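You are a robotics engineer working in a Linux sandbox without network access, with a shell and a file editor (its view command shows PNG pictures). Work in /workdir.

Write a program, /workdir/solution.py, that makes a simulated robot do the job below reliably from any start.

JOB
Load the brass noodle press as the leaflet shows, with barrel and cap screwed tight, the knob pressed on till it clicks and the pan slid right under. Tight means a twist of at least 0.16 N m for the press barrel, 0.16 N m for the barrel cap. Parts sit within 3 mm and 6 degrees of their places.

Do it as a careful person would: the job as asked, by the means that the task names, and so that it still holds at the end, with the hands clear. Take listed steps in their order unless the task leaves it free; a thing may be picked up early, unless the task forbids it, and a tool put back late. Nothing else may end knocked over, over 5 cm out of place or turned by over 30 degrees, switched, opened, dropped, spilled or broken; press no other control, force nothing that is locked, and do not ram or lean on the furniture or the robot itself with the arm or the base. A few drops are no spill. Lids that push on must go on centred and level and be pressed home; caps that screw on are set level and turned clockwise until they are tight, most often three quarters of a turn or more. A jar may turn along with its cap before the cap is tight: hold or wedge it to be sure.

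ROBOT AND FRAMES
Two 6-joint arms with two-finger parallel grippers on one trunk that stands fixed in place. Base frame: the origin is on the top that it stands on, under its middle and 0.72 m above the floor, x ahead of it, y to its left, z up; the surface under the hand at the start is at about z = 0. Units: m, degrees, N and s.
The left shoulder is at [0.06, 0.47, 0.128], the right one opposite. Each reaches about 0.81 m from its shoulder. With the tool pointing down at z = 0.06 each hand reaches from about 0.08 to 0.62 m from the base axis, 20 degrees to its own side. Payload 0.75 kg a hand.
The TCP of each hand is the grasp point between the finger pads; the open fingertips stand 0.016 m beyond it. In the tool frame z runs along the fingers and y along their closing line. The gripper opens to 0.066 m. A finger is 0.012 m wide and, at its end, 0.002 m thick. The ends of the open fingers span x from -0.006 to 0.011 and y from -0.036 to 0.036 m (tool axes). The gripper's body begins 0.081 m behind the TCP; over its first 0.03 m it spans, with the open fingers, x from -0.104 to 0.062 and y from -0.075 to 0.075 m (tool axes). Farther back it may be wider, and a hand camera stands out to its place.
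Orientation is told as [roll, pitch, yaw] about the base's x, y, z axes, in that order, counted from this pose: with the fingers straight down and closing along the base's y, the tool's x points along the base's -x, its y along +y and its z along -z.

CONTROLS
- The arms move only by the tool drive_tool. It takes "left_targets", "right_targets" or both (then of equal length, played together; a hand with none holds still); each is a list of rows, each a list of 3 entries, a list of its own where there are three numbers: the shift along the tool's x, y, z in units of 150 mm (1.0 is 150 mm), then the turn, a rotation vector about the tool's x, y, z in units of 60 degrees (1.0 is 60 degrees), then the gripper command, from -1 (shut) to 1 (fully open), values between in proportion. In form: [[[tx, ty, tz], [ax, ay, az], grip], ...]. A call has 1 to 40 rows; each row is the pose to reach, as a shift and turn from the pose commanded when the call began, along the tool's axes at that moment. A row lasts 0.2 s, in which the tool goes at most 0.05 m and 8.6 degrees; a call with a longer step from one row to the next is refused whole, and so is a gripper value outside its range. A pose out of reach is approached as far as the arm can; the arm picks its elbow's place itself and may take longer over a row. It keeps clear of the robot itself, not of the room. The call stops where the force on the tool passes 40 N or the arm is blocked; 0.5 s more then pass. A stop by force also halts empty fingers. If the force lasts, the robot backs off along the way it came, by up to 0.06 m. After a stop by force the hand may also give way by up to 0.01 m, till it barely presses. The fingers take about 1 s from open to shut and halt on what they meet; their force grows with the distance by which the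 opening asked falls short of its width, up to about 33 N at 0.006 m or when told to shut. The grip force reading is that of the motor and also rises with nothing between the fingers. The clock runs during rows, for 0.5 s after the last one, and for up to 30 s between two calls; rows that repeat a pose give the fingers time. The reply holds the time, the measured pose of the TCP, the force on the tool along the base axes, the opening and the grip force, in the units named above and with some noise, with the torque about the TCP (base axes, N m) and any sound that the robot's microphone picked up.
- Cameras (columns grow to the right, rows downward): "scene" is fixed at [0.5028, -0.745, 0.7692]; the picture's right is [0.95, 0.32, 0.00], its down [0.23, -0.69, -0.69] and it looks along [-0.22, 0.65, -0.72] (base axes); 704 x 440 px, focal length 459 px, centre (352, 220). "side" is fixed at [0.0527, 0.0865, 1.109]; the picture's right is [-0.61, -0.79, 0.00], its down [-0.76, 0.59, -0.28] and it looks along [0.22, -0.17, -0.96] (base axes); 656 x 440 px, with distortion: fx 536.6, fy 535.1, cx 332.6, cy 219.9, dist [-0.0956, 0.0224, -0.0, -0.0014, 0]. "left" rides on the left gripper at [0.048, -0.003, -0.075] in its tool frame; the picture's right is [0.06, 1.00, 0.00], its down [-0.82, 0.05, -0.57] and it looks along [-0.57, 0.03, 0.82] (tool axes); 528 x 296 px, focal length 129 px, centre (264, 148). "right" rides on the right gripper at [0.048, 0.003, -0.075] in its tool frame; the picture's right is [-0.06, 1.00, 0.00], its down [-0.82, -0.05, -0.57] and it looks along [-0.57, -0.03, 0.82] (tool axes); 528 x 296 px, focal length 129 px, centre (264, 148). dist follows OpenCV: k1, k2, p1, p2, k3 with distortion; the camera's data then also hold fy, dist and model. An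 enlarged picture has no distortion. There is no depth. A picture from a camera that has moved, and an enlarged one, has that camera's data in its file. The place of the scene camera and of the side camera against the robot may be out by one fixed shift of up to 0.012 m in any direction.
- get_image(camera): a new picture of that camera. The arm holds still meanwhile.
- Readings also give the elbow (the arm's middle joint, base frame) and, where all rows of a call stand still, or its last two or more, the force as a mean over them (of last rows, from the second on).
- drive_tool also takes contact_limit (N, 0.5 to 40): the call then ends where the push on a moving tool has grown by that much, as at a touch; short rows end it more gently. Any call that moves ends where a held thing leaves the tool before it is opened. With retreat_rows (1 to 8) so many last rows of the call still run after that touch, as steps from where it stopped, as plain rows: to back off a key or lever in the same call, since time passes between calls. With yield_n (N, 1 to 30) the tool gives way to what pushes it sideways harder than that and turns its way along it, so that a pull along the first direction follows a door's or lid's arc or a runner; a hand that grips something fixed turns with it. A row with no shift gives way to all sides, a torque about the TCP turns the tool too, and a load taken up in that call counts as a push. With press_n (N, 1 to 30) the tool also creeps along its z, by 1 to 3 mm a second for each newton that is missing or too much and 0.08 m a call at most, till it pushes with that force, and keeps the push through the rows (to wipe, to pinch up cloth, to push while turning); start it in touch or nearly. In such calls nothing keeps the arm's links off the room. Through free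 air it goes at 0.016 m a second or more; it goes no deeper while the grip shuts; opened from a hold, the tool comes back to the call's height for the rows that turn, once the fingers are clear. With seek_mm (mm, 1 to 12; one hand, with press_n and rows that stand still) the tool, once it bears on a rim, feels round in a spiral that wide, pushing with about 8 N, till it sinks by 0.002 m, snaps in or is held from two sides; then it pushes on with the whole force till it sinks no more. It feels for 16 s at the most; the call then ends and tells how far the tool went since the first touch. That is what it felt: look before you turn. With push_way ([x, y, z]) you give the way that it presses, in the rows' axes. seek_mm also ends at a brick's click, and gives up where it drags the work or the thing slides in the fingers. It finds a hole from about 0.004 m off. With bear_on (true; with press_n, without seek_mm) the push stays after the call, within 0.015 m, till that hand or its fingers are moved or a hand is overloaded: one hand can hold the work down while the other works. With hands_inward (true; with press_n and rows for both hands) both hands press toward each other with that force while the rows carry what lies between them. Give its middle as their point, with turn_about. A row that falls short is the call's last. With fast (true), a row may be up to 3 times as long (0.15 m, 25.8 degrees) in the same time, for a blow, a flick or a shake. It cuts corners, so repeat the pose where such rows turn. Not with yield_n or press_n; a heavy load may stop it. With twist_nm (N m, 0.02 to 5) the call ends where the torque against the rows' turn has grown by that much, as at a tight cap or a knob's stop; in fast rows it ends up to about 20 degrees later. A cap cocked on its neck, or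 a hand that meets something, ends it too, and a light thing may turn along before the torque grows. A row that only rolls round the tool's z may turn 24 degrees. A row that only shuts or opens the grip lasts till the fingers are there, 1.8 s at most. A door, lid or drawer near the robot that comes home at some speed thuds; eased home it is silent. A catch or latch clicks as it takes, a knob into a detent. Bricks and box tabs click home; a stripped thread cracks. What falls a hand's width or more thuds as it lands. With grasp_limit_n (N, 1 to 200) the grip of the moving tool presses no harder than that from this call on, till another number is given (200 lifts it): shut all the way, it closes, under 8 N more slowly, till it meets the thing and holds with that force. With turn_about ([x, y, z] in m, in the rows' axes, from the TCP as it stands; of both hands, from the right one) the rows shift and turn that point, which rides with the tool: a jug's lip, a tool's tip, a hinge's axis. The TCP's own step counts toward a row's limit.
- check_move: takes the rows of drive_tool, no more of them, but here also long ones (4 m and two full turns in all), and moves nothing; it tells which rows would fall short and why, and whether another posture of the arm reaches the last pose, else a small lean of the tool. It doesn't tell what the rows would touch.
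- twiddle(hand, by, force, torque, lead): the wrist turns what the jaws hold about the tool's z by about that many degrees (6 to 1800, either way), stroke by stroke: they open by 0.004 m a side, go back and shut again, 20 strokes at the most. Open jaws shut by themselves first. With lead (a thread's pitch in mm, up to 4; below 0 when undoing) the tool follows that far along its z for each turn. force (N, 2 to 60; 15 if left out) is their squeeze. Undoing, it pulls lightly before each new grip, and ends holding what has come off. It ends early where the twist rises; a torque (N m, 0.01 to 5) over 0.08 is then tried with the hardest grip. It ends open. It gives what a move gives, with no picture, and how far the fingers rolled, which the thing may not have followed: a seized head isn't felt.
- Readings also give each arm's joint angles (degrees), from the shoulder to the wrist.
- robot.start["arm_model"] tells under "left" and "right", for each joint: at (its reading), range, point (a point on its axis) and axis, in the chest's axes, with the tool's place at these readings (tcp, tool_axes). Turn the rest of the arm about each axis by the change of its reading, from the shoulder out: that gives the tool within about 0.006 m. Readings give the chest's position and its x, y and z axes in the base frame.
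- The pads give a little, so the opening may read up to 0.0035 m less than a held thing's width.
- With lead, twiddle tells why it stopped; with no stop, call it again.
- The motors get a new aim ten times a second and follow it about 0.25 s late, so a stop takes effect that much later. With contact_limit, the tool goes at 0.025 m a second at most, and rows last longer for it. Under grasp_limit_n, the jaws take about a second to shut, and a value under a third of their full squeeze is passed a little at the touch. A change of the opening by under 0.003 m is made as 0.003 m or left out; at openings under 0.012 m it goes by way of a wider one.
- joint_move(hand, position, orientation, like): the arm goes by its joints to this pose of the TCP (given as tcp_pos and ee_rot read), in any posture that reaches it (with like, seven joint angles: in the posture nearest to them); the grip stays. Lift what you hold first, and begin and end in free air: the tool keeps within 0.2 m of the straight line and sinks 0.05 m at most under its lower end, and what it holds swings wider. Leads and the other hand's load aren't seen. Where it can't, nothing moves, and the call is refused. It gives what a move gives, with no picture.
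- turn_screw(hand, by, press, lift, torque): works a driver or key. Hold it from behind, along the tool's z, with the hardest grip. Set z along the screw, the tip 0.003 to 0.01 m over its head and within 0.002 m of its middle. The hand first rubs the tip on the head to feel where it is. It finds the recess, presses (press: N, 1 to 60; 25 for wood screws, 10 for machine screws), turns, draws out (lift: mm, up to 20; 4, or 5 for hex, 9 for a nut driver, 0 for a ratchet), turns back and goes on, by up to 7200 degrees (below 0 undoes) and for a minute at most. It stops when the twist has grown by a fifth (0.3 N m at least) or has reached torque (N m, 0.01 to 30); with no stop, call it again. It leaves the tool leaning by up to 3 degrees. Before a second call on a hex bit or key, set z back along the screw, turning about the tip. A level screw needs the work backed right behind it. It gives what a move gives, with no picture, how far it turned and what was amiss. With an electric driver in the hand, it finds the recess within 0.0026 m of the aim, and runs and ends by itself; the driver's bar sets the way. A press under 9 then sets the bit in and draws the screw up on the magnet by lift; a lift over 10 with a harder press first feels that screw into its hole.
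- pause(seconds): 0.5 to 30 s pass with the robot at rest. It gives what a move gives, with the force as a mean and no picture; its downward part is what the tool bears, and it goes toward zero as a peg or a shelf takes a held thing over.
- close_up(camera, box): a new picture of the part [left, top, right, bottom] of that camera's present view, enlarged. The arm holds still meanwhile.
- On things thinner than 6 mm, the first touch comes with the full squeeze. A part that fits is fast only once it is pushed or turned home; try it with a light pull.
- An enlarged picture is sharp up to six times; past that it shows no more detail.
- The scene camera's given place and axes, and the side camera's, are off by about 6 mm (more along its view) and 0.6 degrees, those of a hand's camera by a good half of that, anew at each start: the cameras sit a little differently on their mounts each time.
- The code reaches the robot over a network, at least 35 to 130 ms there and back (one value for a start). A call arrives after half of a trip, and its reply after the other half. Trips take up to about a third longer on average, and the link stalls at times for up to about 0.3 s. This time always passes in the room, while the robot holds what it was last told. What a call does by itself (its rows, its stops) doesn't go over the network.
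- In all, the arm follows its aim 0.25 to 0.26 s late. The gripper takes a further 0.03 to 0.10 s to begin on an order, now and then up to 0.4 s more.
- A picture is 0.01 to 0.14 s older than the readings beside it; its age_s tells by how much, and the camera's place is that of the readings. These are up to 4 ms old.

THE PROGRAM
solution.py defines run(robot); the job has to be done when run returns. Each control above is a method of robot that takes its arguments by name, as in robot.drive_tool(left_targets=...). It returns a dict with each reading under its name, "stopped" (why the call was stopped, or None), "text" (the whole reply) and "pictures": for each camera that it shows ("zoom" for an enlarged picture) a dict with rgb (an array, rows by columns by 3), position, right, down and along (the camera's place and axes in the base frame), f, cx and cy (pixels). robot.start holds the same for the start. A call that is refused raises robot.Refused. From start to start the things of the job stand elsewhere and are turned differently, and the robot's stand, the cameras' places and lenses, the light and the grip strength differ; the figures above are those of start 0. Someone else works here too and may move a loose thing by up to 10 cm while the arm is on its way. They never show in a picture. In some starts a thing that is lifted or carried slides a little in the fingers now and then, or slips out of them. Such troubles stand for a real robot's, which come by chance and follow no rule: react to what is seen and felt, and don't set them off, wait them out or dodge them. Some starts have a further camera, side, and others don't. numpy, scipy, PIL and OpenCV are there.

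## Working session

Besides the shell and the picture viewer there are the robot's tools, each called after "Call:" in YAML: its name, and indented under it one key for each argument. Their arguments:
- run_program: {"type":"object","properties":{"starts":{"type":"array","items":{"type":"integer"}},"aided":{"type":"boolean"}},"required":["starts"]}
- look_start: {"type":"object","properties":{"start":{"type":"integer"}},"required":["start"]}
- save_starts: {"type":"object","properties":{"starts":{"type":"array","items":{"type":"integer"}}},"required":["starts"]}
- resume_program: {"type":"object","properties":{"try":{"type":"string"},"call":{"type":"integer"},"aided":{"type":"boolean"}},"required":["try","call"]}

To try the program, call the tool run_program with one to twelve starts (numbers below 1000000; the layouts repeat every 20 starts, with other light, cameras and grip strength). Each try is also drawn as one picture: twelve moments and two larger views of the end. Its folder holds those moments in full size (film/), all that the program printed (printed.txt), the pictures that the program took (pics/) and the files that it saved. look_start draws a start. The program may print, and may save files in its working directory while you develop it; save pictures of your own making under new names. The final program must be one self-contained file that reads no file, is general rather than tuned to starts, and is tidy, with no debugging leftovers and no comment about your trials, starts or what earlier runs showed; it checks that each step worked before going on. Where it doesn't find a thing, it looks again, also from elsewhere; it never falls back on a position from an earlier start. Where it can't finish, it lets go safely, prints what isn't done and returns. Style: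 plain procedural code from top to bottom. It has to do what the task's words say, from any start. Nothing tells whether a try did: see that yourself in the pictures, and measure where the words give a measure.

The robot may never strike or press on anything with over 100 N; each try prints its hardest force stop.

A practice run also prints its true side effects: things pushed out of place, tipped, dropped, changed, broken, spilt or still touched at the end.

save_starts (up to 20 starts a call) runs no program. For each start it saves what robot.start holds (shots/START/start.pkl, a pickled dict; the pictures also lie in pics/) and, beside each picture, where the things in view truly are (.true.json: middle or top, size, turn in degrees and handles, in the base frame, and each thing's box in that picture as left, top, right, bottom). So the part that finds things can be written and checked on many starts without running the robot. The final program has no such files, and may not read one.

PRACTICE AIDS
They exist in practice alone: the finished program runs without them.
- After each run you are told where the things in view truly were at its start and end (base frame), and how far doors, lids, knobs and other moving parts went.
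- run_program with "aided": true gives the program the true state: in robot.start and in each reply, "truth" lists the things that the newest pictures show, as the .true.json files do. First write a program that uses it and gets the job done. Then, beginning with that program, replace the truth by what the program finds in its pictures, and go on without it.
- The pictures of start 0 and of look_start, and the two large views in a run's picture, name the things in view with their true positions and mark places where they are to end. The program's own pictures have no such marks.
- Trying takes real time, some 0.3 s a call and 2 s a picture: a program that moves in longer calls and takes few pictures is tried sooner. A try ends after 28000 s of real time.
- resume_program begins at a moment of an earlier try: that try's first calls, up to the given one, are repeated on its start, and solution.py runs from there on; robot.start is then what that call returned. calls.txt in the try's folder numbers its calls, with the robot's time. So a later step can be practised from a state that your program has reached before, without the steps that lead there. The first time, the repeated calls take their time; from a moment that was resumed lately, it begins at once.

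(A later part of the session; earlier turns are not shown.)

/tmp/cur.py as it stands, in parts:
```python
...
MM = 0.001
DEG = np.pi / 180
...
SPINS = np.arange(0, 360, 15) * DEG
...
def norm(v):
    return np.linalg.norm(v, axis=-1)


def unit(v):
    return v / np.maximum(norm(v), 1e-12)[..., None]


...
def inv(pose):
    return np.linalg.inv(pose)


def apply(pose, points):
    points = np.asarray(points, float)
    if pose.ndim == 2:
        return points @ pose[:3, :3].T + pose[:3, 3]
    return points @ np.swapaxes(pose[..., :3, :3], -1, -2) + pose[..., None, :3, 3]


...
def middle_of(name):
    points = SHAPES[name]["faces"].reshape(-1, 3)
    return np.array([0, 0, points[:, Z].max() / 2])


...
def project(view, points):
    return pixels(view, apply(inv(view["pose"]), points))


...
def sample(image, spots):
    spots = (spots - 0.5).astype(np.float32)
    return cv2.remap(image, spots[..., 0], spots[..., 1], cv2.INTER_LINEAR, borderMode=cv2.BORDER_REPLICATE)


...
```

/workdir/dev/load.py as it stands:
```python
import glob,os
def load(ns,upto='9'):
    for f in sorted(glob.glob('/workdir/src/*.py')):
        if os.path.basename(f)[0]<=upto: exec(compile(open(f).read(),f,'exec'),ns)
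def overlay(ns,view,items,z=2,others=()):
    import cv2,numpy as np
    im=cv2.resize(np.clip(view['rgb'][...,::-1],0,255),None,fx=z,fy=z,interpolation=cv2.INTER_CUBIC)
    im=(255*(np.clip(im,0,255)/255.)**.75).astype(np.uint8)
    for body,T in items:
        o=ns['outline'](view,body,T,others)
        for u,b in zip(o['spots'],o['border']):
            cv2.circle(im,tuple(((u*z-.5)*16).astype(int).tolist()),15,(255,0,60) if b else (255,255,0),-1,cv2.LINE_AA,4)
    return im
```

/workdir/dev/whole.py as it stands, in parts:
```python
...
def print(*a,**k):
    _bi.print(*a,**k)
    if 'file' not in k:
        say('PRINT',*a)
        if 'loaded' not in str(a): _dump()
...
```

View /tmp/m1.png

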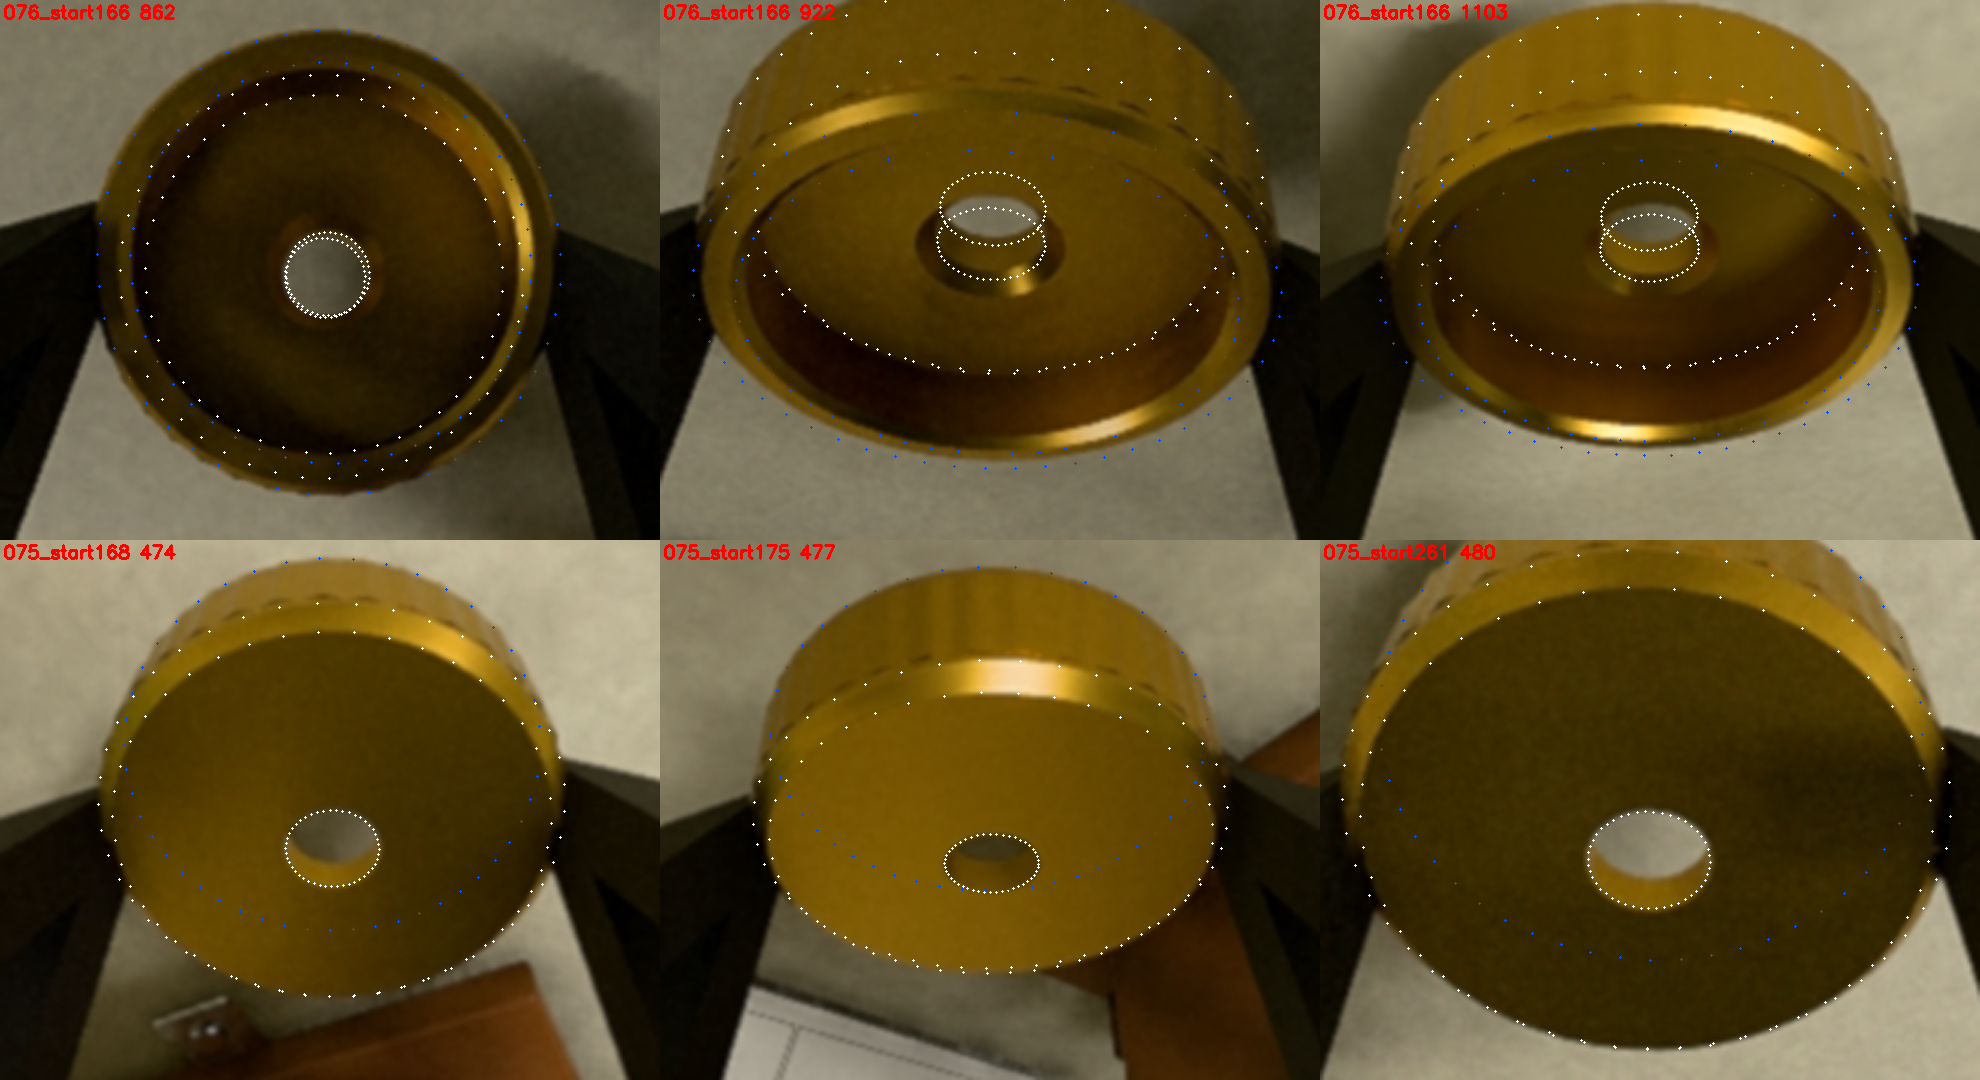

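```bash
cd /workdir/dev && cat > t38.py <<'EOF'
from replay import *
D=pickle.load(open('capdata.pkl','rb'))
def ringed(view,pose,r0,r1,q=50):
    eye=apply(inv(pose),view['pose'][:3,3]); z=0.0164*(eye[Z]>0)
    radii=np.arange(r0,r1+0.01,0.5)*MM
    pts=np.stack(np.broadcast_arrays(np.cos(SPINS)[:,None]*radii,np.sin(SPINS)[:,None]*radii,z),-1)
    light=sample(np.log(view['rgb']+20),project(view,apply(pose,pts)))
    step=norm(light[:,3:]-light[:,:-3]).max(1)
    return np.percentile(step,q)
for o in sorted(D,key=lambda o:(o['down'],o['held'])):
    v=dict(o['view'],rgb=o['view']['rgb'].astype(np.float32)); P=o['pose']
    eye=apply(inv(P),v['pose'][:3,3])-middle_of('cap')
    print(o['tag'].ljust(20),'DOWN' if o['down'] else 'up  ','held' if o['held'] else '    ','ang %.0f'%(np.arccos(abs(unit(eye)[Z]))/DEG),'px/mm %.1f'%(v['f']/norm(eye)/1000),np.array([ringed(v,P,a,b,q) for a,b,q in [(17,23,50),(17,24,50),(12,23,50),(12,23,30),(12,23,70),(12,22,70)]]),o['log'][9:])
EOF
python3 t38.py
```

```text
075_start163 479     up        ang 15 px/mm 1.3 [0.08 0.08 0.09 0.08 0.1  0.1 ] lean 0 ['0.81', '0.15'] 
075_start168 426     up        ang 17 px/mm 1.4 [0.08 0.08 0.09 0.08 0.1  0.1 ] lean 0 ['0.69', '0.05'] 
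075_start170 419     up        ang 37 px/mm 1.4 [0.09 0.09 0.09 0.08 0.12 0.09] lean 0 ['0.75', '-0.05'] 
075_start172 476     up        ang 31 px/mm 1.6 [0.05 0.06 0.06 0.05 0.07 0.07] lean 0 ['0.61', '-0.10'] 
075_start175 458     up        ang 31 px/mm 1.2 [0.06 0.08 0.07 0.06 0.08 0.08] lean 0 ['0.78', '-0.08'] 
075_start177 430     up        ang 31 px/mm 1.5 [0.06 0.06 0.07 0.06 0.07 0.07] lean 0 ['0.52', '-0.17'] 
075_start179 416     up        ang 33 px/mm 1.3 [0.07 0.08 0.07 0.06 0.08 0.08] lean 0 ['0.81', '-0.14'] 
075_start261 462     up        ang 18 px/mm 1.6 [0.12 0.12 0.13 0.12 0.14 0.14] lean 0 ['0.71', '0.06'] 
075_start281 427     up        ang 16 px/mm 1.5 [0.07 0.07 0.08 0.08 0.09 0.09] lean 0 ['0.74', '0.06'] 
075_start301 430     up        ang 16 px/mm 1.7 [0.05 0.05 0.06 0.05 0.07 0.07] lean 0 ['0.74', '0.05'] 
075_start163 499     up   held ang 25 px/mm 2.6 [0.13 0.15 0.16 0.12 0.18 0.18] lean 0 ['0.69', '-0.05'] 
075_start168 474     up   held ang 33 px/mm 2.6 [0.08 0.1  0.09 0.08 0.11 0.09] lean 1 ['0.64', '-0.07'] 
075_start170 440     up   held ang 57 px/mm 3.2 [0.1  0.15 0.1  0.09 0.14 0.1 ] lean 0 ['0.48', '-0.03'] 
075_start172 494     up   held ang 48 px/mm 3.4 [0.06 0.08 0.08 0.07 0.1  0.09] lean 1 ['0.61', '0.07'] 
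075_start175 477     up   held ang 48 px/mm 2.6 [0.08 0.1  0.1  0.09 0.11 0.11] lean 0 ['0.63', '0.00'] 
075_start177 449     up   held ang 49 px/mm 3.4 [0.08 0.08 0.1  0.09 0.13 0.13] lean 0 ['0.67', '0.02'] 
075_start179 435     up   held ang 50 px/mm 2.9 [0.09 0.11 0.09 0.08 0.1  0.1 ] lean 0 ['0.49', '0.02'] 
075_start261 480     up   held ang 35 px/mm 3.4 [0.13 0.13 0.14 0.12 0.15 0.15] lean 0 ['0.74', '-0.11'] 
075_start281 446     up   held ang 33 px/mm 3.0 [0.09 0.09 0.1  0.09 0.11 0.11] lean 0 ['0.70', '-0.16'] 
075_start301 449     up   held ang 35 px/mm 3.3 [0.05 0.06 0.06 0.06 0.08 0.08] lean 0 ['0.75', '-0.11'] 
076_start166 527     DOWN      ang 32 px/mm 1.2 [0.73 0.83 1.43 0.71 1.56 1.44] lean 0 ['0.03', '0.52'] FLIP
076_start166 594     DOWN      ang 31 px/mm 1.5 [0.48 0.73 0.73 0.28 0.83 0.57] lean 0 ['0.08', '0.25'] FLIP
076_start166 597     DOWN      ang 52 px/mm 1.3 [0.36 0.53 0.43 0.32 0.58 0.44] lean 180 ['0.41', '-0.03'] 
076_start166 656     DOWN      ang 46 px/mm 1.5 [0.34 0.44 0.55 0.46 0.62 0.6 ] lean 180 ['0.58', '-0.03'] 
076_start166 716     DOWN      ang 31 px/mm 1.5 [0.54 0.65 0.68 0.26 0.8  0.6 ] lean 0 ['0.09', '0.25'] FLIP
076_start166 719     DOWN      ang 52 px/mm 1.4 [0.44 0.46 0.46 0.23 0.64 0.38] lean 180 ['0.32', '0.06'] 
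076_start166 779     DOWN      ang 32 px/mm 1.4 [0.39 0.41 0.57 0.32 0.67 0.6 ] lean 0 ['0.02', '0.16'] FLIP
076_start166 782     DOWN      ang 52 px/mm 1.3 [0.34 0.5  0.42 0.28 0.59 0.48] lean 180 ['0.37', '-0.02'] 
076_start166 840     DOWN      ang 32 px/mm 1.5 [0.5  0.52 0.58 0.5  0.73 0.71] lean 0 ['-0.03', '0.27'] FLIP
076_start166 843     DOWN      ang 46 px/mm 1.3 [0.29 0.35 0.48 0.19 0.56 0.48] lean 179 ['0.55', '0.02'] 
076_start166 903     DOWN      ang 32 px/mm 1.4 [0.28 0.37 0.68 0.27 0.79 0.79] lean 0 ['0.13', '0.14'] 
076_start166 1085    DOWN      ang 31 px/mm 1.4 [0.44 0.59 0.62 0.26 0.81 0.61] lean 0 ['0.11', '0.24'] 
076_start166 617     DOWN held ang 72 px/mm 4.1 [0.7  0.96 0.7  0.52 1.   0.68] lean 180 ['0.00', '-0.01'] 
076_start166 675     DOWN held ang 11 px/mm 2.6 [0.34 0.75 0.35 0.31 0.47 0.33] lean 176 ['0.68', '0.12'] 
076_start166 739     DOWN held ang 71 px/mm 3.6 [0.37 0.53 0.37 0.19 0.53 0.46] lean 180 ['0.00', '0.03'] 
076_start166 799     DOWN held ang 71 px/mm 3.4 [0.69 0.87 0.69 0.48 0.86 0.68] lean 179 ['0.00', '-0.01'] 
076_start166 862     DOWN held ang 8 px/mm 2.5 [0.53 0.85 0.53 0.43 0.72 0.5 ] lean 178 ['0.79', '0.29'] 
076_start166 922     DOWN held ang 50 px/mm 3.2 [0.54 0.73 0.62 0.48 0.78 0.77] lean 0 ['0.05', '-0.04'] 
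076_start166 1103    DOWN held ang 50 px/mm 3.0 [0.44 0.53 0.57 0.24 0.69 0.67] lean 0 ['0.13', '0.08'] 
```

```bash
cd /workdir && ls && wc -l src/* && cat build.sh && ls dev | head -100 && cat dev/ed.py && cat dev/r2.py
```

```text
__pycache__
build.sh
dev
pics
runs
shots
solution.py
src
src_bak1
src_bak2
start0
   100 src/1_geom.py
   132 src/2_shapes.py
   296 src/3_vision.py
   252 src/4_arm.py
   162 src/5_room.py
   206 src/6_look.py
   239 src/7_find.py
   281 src/8_handle.py
   452 src/9_job.py
  2120 total
#!/bin/bash
# usage: build.sh            final program
#        build.sh dev/x.py   with development hooks
cd /workdir
if [ $# -eq 0 ]; then cat src/*.py > solution.py; else cat src/*.py dev/hooks.py "$@" > solution.py; fi
python3 -m py_compile solution.py && python3 -m pyflakes solution.py 2>/dev/null | head
__pycache__
a.png
an1.py
an10.py
an11.py
an2.py
an3.py
an4.py
an5.py
an6.py
an7.py
an8.py
an9.py
b.png
capdata.pkl
capdata.py
cases.pkl
cases2.pkl
data.py
data2.py
dbg.py
drop.py
e1.py
e2.py
e3.py
e4.py
e5.py
e6.py
e7.py
e8.py
ed.py
exp1.py
exp10.py
exp11.py
exp12.py
exp13.py
exp14.py
exp15.py
exp16.py
exp2.py
exp3.py
exp4.py
exp5.py
exp6.py
exp7.py
exp8.py
exp9.py
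f0.txt
f1.txt
halfside.py
hooks.py
k0.txt
k1.txt
k2.txt
kin.py
kin0.py
layouts.pkl
lg.sh
load.py
m1.py
m2.py
m3.py
mont.py
noside.py
o0.png
o1.png
o2.png
o3.png
o4.png
pics.py
probe.py
r.py
r2.py
replay.py
scene0.png
scene12.png
scene18.png
scene6.png
solution_055.py
src_050
src_053
src_055
sum.sh
survey0.py
t1.py
t10.py
t11.py
t12.out
t12.py
t13.py
t14.py
t15.py
t2.py
t20.py
t21.py
t22.py
t23.py
t24.py
t25.py
t26.py
def sub(path,a,b,n=1):
    path='/workdir/src/'+path if not path.startswith('/') else path
    s=open(path).read(); assert s.count(a)>=1,(path,a)
    assert n==0 or s.count(a)==1,('not unique',path,a)
    open(path,'w').write(s.replace(a,b))
def redef(path,name,text):
    import re
    path='/workdir/src/'+path
    s=open(path).read()
    m=re.search(r'^def %s\(.*?(?=^\S|\Z)'%name,s,re.S|re.M)
    m=re.compile(r'^def %s\(.*?\n(?=\n\n\S|\Z)'%name,re.S|re.M).search(s); assert m,name
    new=text.strip('\n')+'\n' if text.strip() else ''
    s=s[:m.start()]+new+(s[m.end():] if new else s[m.end():].lstrip('\n'))
    open(path,'w').write(s)
_RESUME='x'
def new_world(robot):
    now=robot.start
    w=restore(robot,'/workdir/runs/075_start166/ck_piston.pkl'); _state['calls']=523
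    for a in w['arms'].values():
        take_readings(a,now); a['asked']=OPEN; reset_command(a)
    w['things']['cap']=at_rest('cap',(0.399,-0.095),0)
    return w
STEPS=STEPS[:5]
_take=take
def take(world,arm,name,kind):
    say('TAKE',name,'est',apply(inv(world['things']['stand'])@world['things'][name],middle_of(name))*1000,'lean %.0f'%(lean_of(world['things'][name])/DEG),'truth',_truth(name))
    return _take(world,arm,name,kind)
```

```bash
cd /workdir && cat src/8_handle.py
```

```text
# ---------------------------------------------------------------- planning grips

# For each part: height of the pads on its axis, its width there, and the grip's force.
GRIPS = {"die cup": (0.016, 0.038, 200), "dough": (0.034, 0.03, 3), "barrel": (0.055, 0.0458, 200),
         "piston": (0.072, 0.0098, 200), "cap": (0.012, 0.0556, 200), "knob": (0.022, 0.042, 200),
         "pan": (0.026, 0.014, 200)}
TILTS = np.arange(-142.5, 143, 7.5) * DEG


def grips(name):
    """Tool poses in a part's frame, by kind and spin. The spins of one kind hold a round part alike."""
    height = GRIPS[name][0]
    if name == "pan":
        tilts, flips = np.arange(-22.5, 61, 7.5) * DEG, turn(Z, np.array([0, np.pi]))[:, None]
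        return (hand_pose(-0.065, 0, height, 0, tilts) @ flips @ shift(*-PAD)).reshape(-1, 1, 4, 4)
    heights = np.where((abs(TILTS) > 91 * DEG) & (name in HOLES), 2 * middle_of(name)[Z] - height, height)
    return hand_pose(0, 0, heights[:, None], SPINS[None], TILTS[:, None]) @ shift(*-PAD)


def open_width(name):
    return min(GRIPS[name][1] + (0.02 if name == "pan" else 0.03), OPEN)


def effort(world, arm, name, poses, choices):
    """How awkward each of the grips is for taking a part through the poses; inf where it cannot."""
    tools = np.array([pose @ choices for pose in poses])
    joints = joints_for(arm, tools)
    room, tilt = slack(arm, joints).min(0), lean_of(tools[0] @ DOWN)
    good = (room > 1 * DEG) & (np.abs(np.diff(joints, axis=0)).max((0, -1)) < 60 * DEG) & (tilt < 80 * DEG)
    gaps = np.zeros(room.shape)
    if good.any():
        gaps[good] = clearance(world, arm, joints[:, good].reshape(-1, 6), hand_balls(open_width(name)),
                               [name]).reshape(len(tools), -1).min(0)
    cost = (ramp(room, 15 * DEG, 0) ** 2 + 2 * ramp(joints[..., 2].min(0), 70 * DEG, 17 * DEG) ** 2
            + 2 * ramp(gaps, 0.025, 0) ** 2 + tilt ** 2 + 3 * abs(tools[0, ..., Z, Y])
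            + 0.1 * abs(joints[0, ..., 3]) + 0.1 * abs(joints[0, ..., 5]))
    for tool in world["shunned"]:
        apart = inv(tool) @ tools[0]
        angle = np.arccos(np.clip((np.trace(apart, axis1=-2, axis2=-1) - 2) / 2, -1, 1))
        cost += 1.5 * ramp(norm(apart[..., :3, 3]), 0.05, 0.03) * ramp(angle, 55 * DEG, 20 * DEG)
    return np.where(good & (gaps > 0.002), cost, np.inf)


def best_grip(world, arm, name, poses, choices):
    costs = effort(world, arm, name, poses, choices)
    if not np.isfinite(costs.min()):
        raise Setback(f"the {arm['hand']} hand has no grip for the {name}")
    grip = choices[np.unravel_index(np.argmin(costs), costs.shape)]
    world["last_grip"] = [poses[0] @ grip]
    return grip


def lifting(pose):
    return [pose, raised(pose, 0.05)]


def efforts(world, name, poses):
    """The least effort for each arm and kind of grip."""
    return np.array([effort(world, arm, name, poses, grips(name)).min(1) for arm in world["arms"].values()])


def rest_places(world, name, lean):
    """Poses on the table with room for a part and a hand, the handiest first."""
    spots = np.stack(np.meshgrid(np.arange(0.08, 0.46, 0.02), np.arange(-0.4, 0.41, 0.02), [0.0]), -1).reshape(-1, 3)
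    others = obstacles(world, [name])
    gaps = np.min([distance_to(spots, *thing) for thing in others], 0)
    chosen = []
    for k in np.argsort(0.15 * abs(spots[:, Y]) + 0.1 * abs(spots[:, X] - 0.22) - np.minimum(gaps, 0.11)):
        if gaps[k] > 0.04 and all(norm(spots[k] - spot) > 0.08 for spot in chosen):
            chosen.append(spots[k])
    headings = range(0, 360, 45 if lean or name == "pan" else 360)
    places = [at_rest(name, spot, lean, heading * DEG) for spot in chosen[:7] for heading in headings]
    points = skin(name, 0.012)
    return [place for place in places if least_gap(apply(place, points), others) > 0.02]


def plan(world, name, way):
    """Chooses arm and kind of grip to take a part along a way.

    Where no single grip does that well, it also gives a place to put the part down in between.
    """
    pose = world["things"][name]
    first, last = efforts(world, name, lifting(pose)), efforts(world, name, way)
    costs, rest = first + last, None
    least, floor = costs.min(), first.min() + last.min()
    for lean in (0, *[lean for lean in LEANS[name] if abs(lean - 90) < 30 and lean_of(pose) > 45 * DEG]):
        for place in rest_places(world, name, lean) if least > floor + 3 else ():
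            between = efforts(world, name, lifting(place))
            total = (first + between).min() + (between + last).min() + 1
            if total < least:
                least, costs, rest = total, first + between, place
    if not np.isfinite(least):
        raise Setback(f"no hand can take the {name} from where it is")
    which, kind = np.unravel_index(np.argmin(costs), costs.shape)
    return list(world["arms"].values())[which], kind, rest


# ---------------------------------------------------------------- taking and leaving

def fit_askew(view, name, pose, others):
    """The best fit of a part that lies near a pose, but with one side up on another thing."""
    middle = shift(*apply(pose, middle_of(name)))
    tips = raised(middle, 0.008) @ turn(Z, SPINS[::6]) @ turn(Y, 18 * DEG) @ turn(Z, -SPINS[::6]) @ inv(middle)
    guesses = [*tips @ pose, *tips @ end_for_end(name, pose)] if name in HOLES else tips @ pose
    return max((fit([view], SHAPES[name], guess, [0.01, 0.01, 0.006, 0.2, 0.2, 0.15], 0.006, others)
                for guess in guesses), key=lambda f: f["score"])


def refit(world, arm, name, reach):
    """Looks at a part and corrects its pose, which may be off by reach. Returns the view."""
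    body, guesses, others = SHAPES[name], [world["things"][name]], bodies(world, [name])
    view = look(world, arm, corners(name, guesses[0], 1.5 * reach))
    if reach > 0.005 and name != "pan":
        guesses.append(slide(view, body, guesses[0], reach, open_part(view, bodies(world, [name, "saucer"])))[0])
    spread = [reach, reach, 0.001, 0.008, 0.008, 0.15]
    found = max((fit([view], body, pose, spread, 0.5 * reach, others) for pose in guesses), key=lambda f: f["score"])
    if found["score"] < 0.65:
        wider = fit([view], body, found["pose"], [0.01, 0.01, *spread[2:]], 0.008, others)
        found = wider if wider["score"] > found["score"] + 0.1 else found
    if found["score"] < 0.65 and least_gap(apply(found["pose"], skin(name, 0.012)), obstacles(world, [name])) < 0.01:
        askew = fit_askew(view, name, found["pose"], others)
        found = askew if askew["score"] > max(found["score"] + 0.15, 0.7) else found
    if found["score"] < 0.4:
        raise Setback(f"the {name} is not where it was")
    world["things"][name] = found["pose"]
    return view


def load_shape(arm):
    """The held part's body. The dough is as thin as the fingers have squeezed it."""
    name, pose = arm["held"]
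    thin = min(arm["opening"] / GRIPS[name][1], 1) if name == "dough" else 1
    return moved(SHAPES[name], inv(pose) @ np.diag([1, thin, 1, 1]) @ pose)


def fit_load(world, arm, views, tool):
    """Measures how the held part sits in the fingers. Where the views do not show it, the last measure stands."""
    name, pose = arm["held"]
    body, others, best = load_shape(arm), bodies(world, [name]), dict(score=0.0)
    for size in (1, 3):
        if best["score"] < 0.6:
            spread = [0.002 * size, 0.001, 0.002 * size, 0.012, 0.04 * size, 0.02]
            found = fit(views, body, tool @ pose, spread, 0.003 * size, others, tool @ shift(*PAD))
            best = found if found["score"] > best["score"] + 0.05 else best
    if best["score"] > 0.35:
        arm["held"] = name, inv(tool) @ best["pose"]


def see_load(world, arm):
    name, pose = arm["held"]
    view = look(world, arm, corners(name, true_tool(arm) @ pose, 0.008))
    fit_load(world, arm, [view], view["tool"])
    arm["held"] = name, inv(view["tool"]) @ right_way_round([view], name, view["tool"] @ arm["held"][1])


def reach_round(world, arm, name, grip):
    """Brings the open fingers down on both sides of a part, looking at it on the way."""
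    things = world["things"]
    tool = things[name] @ grip
    above = corners(name, things[name])[:, Z].max() - apply(tool, PAD)[Z] + 0.02
    arm["asked"] = open_width(name)
    travel(world, arm, raised(tool, above + 0.015))
    for height, reach in [(above, 0.005), (0.008, 0.004)]:
        refit(world, arm, name, reach)
        creep(arm, raised(things[name] @ grip, height), PAD, step=0.004, give=0.012)
    refit(world, arm, name, 0.003)
    if creep(arm, things[name] @ grip, PAD) > (0.011 if name == "pan" else 0.003):
        raise Setback(f"the fingers do not get round the {name}")


def grasp(world, arm, name):
    """Shuts the fingers on a part and checks its width."""
    _, width, force = GRIPS[name]
    pose = inv(true_tool(arm)) @ world["things"][name]
    set_grip(arm, 0, force)
    if not width - (0.009 if name == "dough" else 0.005) < arm["opening"] < width + 0.003:
        raise Setback(f"the fingers missed the {name}")
    gripped = [-0.065 * (name == "pan"), 0, GRIPS[name][0]]
    arm["held"], arm["gripped"] = (name, shift(0, -apply(pose, gripped)[Y], 0) @ pose), arm["opening"]
    del world["things"][name]


def lift(world, arm):
    """Lifts the held part straight up until it is clear of everything."""
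    name, pose = arm["held"]
    points = apply(true_tool(arm) @ pose, skin(name, 0.012))
    for height in (0.04, 0.06, 0.08):
        if least_gap(points + [0, 0, height], obstacles(world)) > 0.007:
            break
    go_straight(arm, raised(true_tool(arm), height), 0.01)


def take(world, arm, name, kind):
    """Grips a part and lifts it. Tells whether it did so and the part lay the way that it was thought to."""
    things, choices = world["things"], grips(name)[kind]
    axis, tool = things[name][:3, Z], things[name] @ best_grip(world, arm, name, lifting(things[name]), choices)
    bearing = np.arctan2(*(tool[:3, 3] - arm["shoulder"])[[Y, X]])
    heading = (heading_of(tool @ DOWN) - bearing + np.pi) % (2 * np.pi) - np.pi
    arm["asked"] = OPEN
    travel(world, arm, viewpoint(world, arm, apply(things[name], middle_of(name)), 0.22, heading, lean_of(tool @ DOWN)))
    view = refit(world, arm, name, 0.02)
    things[name] = right_way_round([view], name, things[name])
    if things[name][:3, Z] @ axis < np.cos(15 * DEG):
        return False
    reach_round(world, arm, name, best_grip(world, arm, name, lifting(things[name]), choices))
    grasp(world, arm, name)
    lift(world, arm)
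    see_load(world, arm)
    return (true_tool(arm) @ arm["held"][1])[:3, Z] @ axis > 0


def release(world, arm):
    name, pose = arm["held"]
    world["things"][name], arm["held"] = true_tool(arm) @ pose, None
    set_grip(arm, open_width(name))


def let_go(world, arm):
    """Opens the fingers and lifts them off the part."""
    release(world, arm)
    go_straight(arm, raised(true_tool(arm), 0.035), 0.01)


def holds(arm):
    """The tool's poses in the held part's frame; a round part may be spun."""
    name, pose = arm["held"]
    return turn(Z, np.zeros(1) if name == "pan" else SPINS) @ inv(pose)


def carry(world, arm, way):
    """Brings the held part to the last pose of a way, spun so that the arm can go the rest of it."""
    travel(world, arm, way[-1] @ best_grip(world, arm, arm["held"][0], way, holds(arm)))


def tool_for(arm, pose, tool):
    """The tool pose that gives the held part a pose, a round part spun as it is at the given tool pose."""
    name, held = arm["held"]
    return pose @ turn(Z, 0 if name == "pan" else heading_of(levelled(inv(pose) @ tool @ held))) @ inv(held)


def put_down(world, arm, place):
    name = arm["held"][0]
    carry(world, arm, lifting(place))
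    see_load(world, arm)
    goal = tool_for(arm, place, true_tool(arm))
    go_straight(arm, raised(goal, 0.012), 0.01)
    creep(arm, raised(goal, -0.001 if name == "dough" else -0.005), PAD)
    let_go(world, arm)
    pose = world["things"][name]
    world["things"][name] = raised(pose, place[Z, 3] - pose[Z, 3])


def fetch(world, name, way):
    """Gets a part into a hand that can take it along the way, and brings it to the way's last pose."""
    for _ in range(6):
        for arm in world["arms"].values():
            if arm["held"] and np.isfinite(effort(world, arm, name, way, holds(arm)).min()):
                carry(world, arm, way)
                return arm
            if arm["held"]:
                put_aside(world, arm)
        park_both(world)
        if name == "dough":
            ends = [world["things"][name], end_for_end(name, world["things"][name])]
            world["things"][name] = min(ends, key=lambda end: (efforts(world, name, lifting(end))
                                                               + efforts(world, name, way)).min() + lean_of(end))
        arm, kind, rest = plan(world, name, way)
        if take(world, arm, name, kind) and rest is not None:
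            put_down(world, arm, rest)
    raise Setback(f"no grip brings the {name} to the press")


def put_aside(world, arm):
    """Puts the held part down on a free spot of the table."""
    name = arm["held"][0]
    for place in [place for lean in LEANS[name] for place in rest_places(world, name, lean)]:
        if np.isfinite(effort(world, arm, name, lifting(place), holds(arm)).min()):
            return put_down(world, arm, place)
    raise Setback(f"there is no place to put the {name} down")
```

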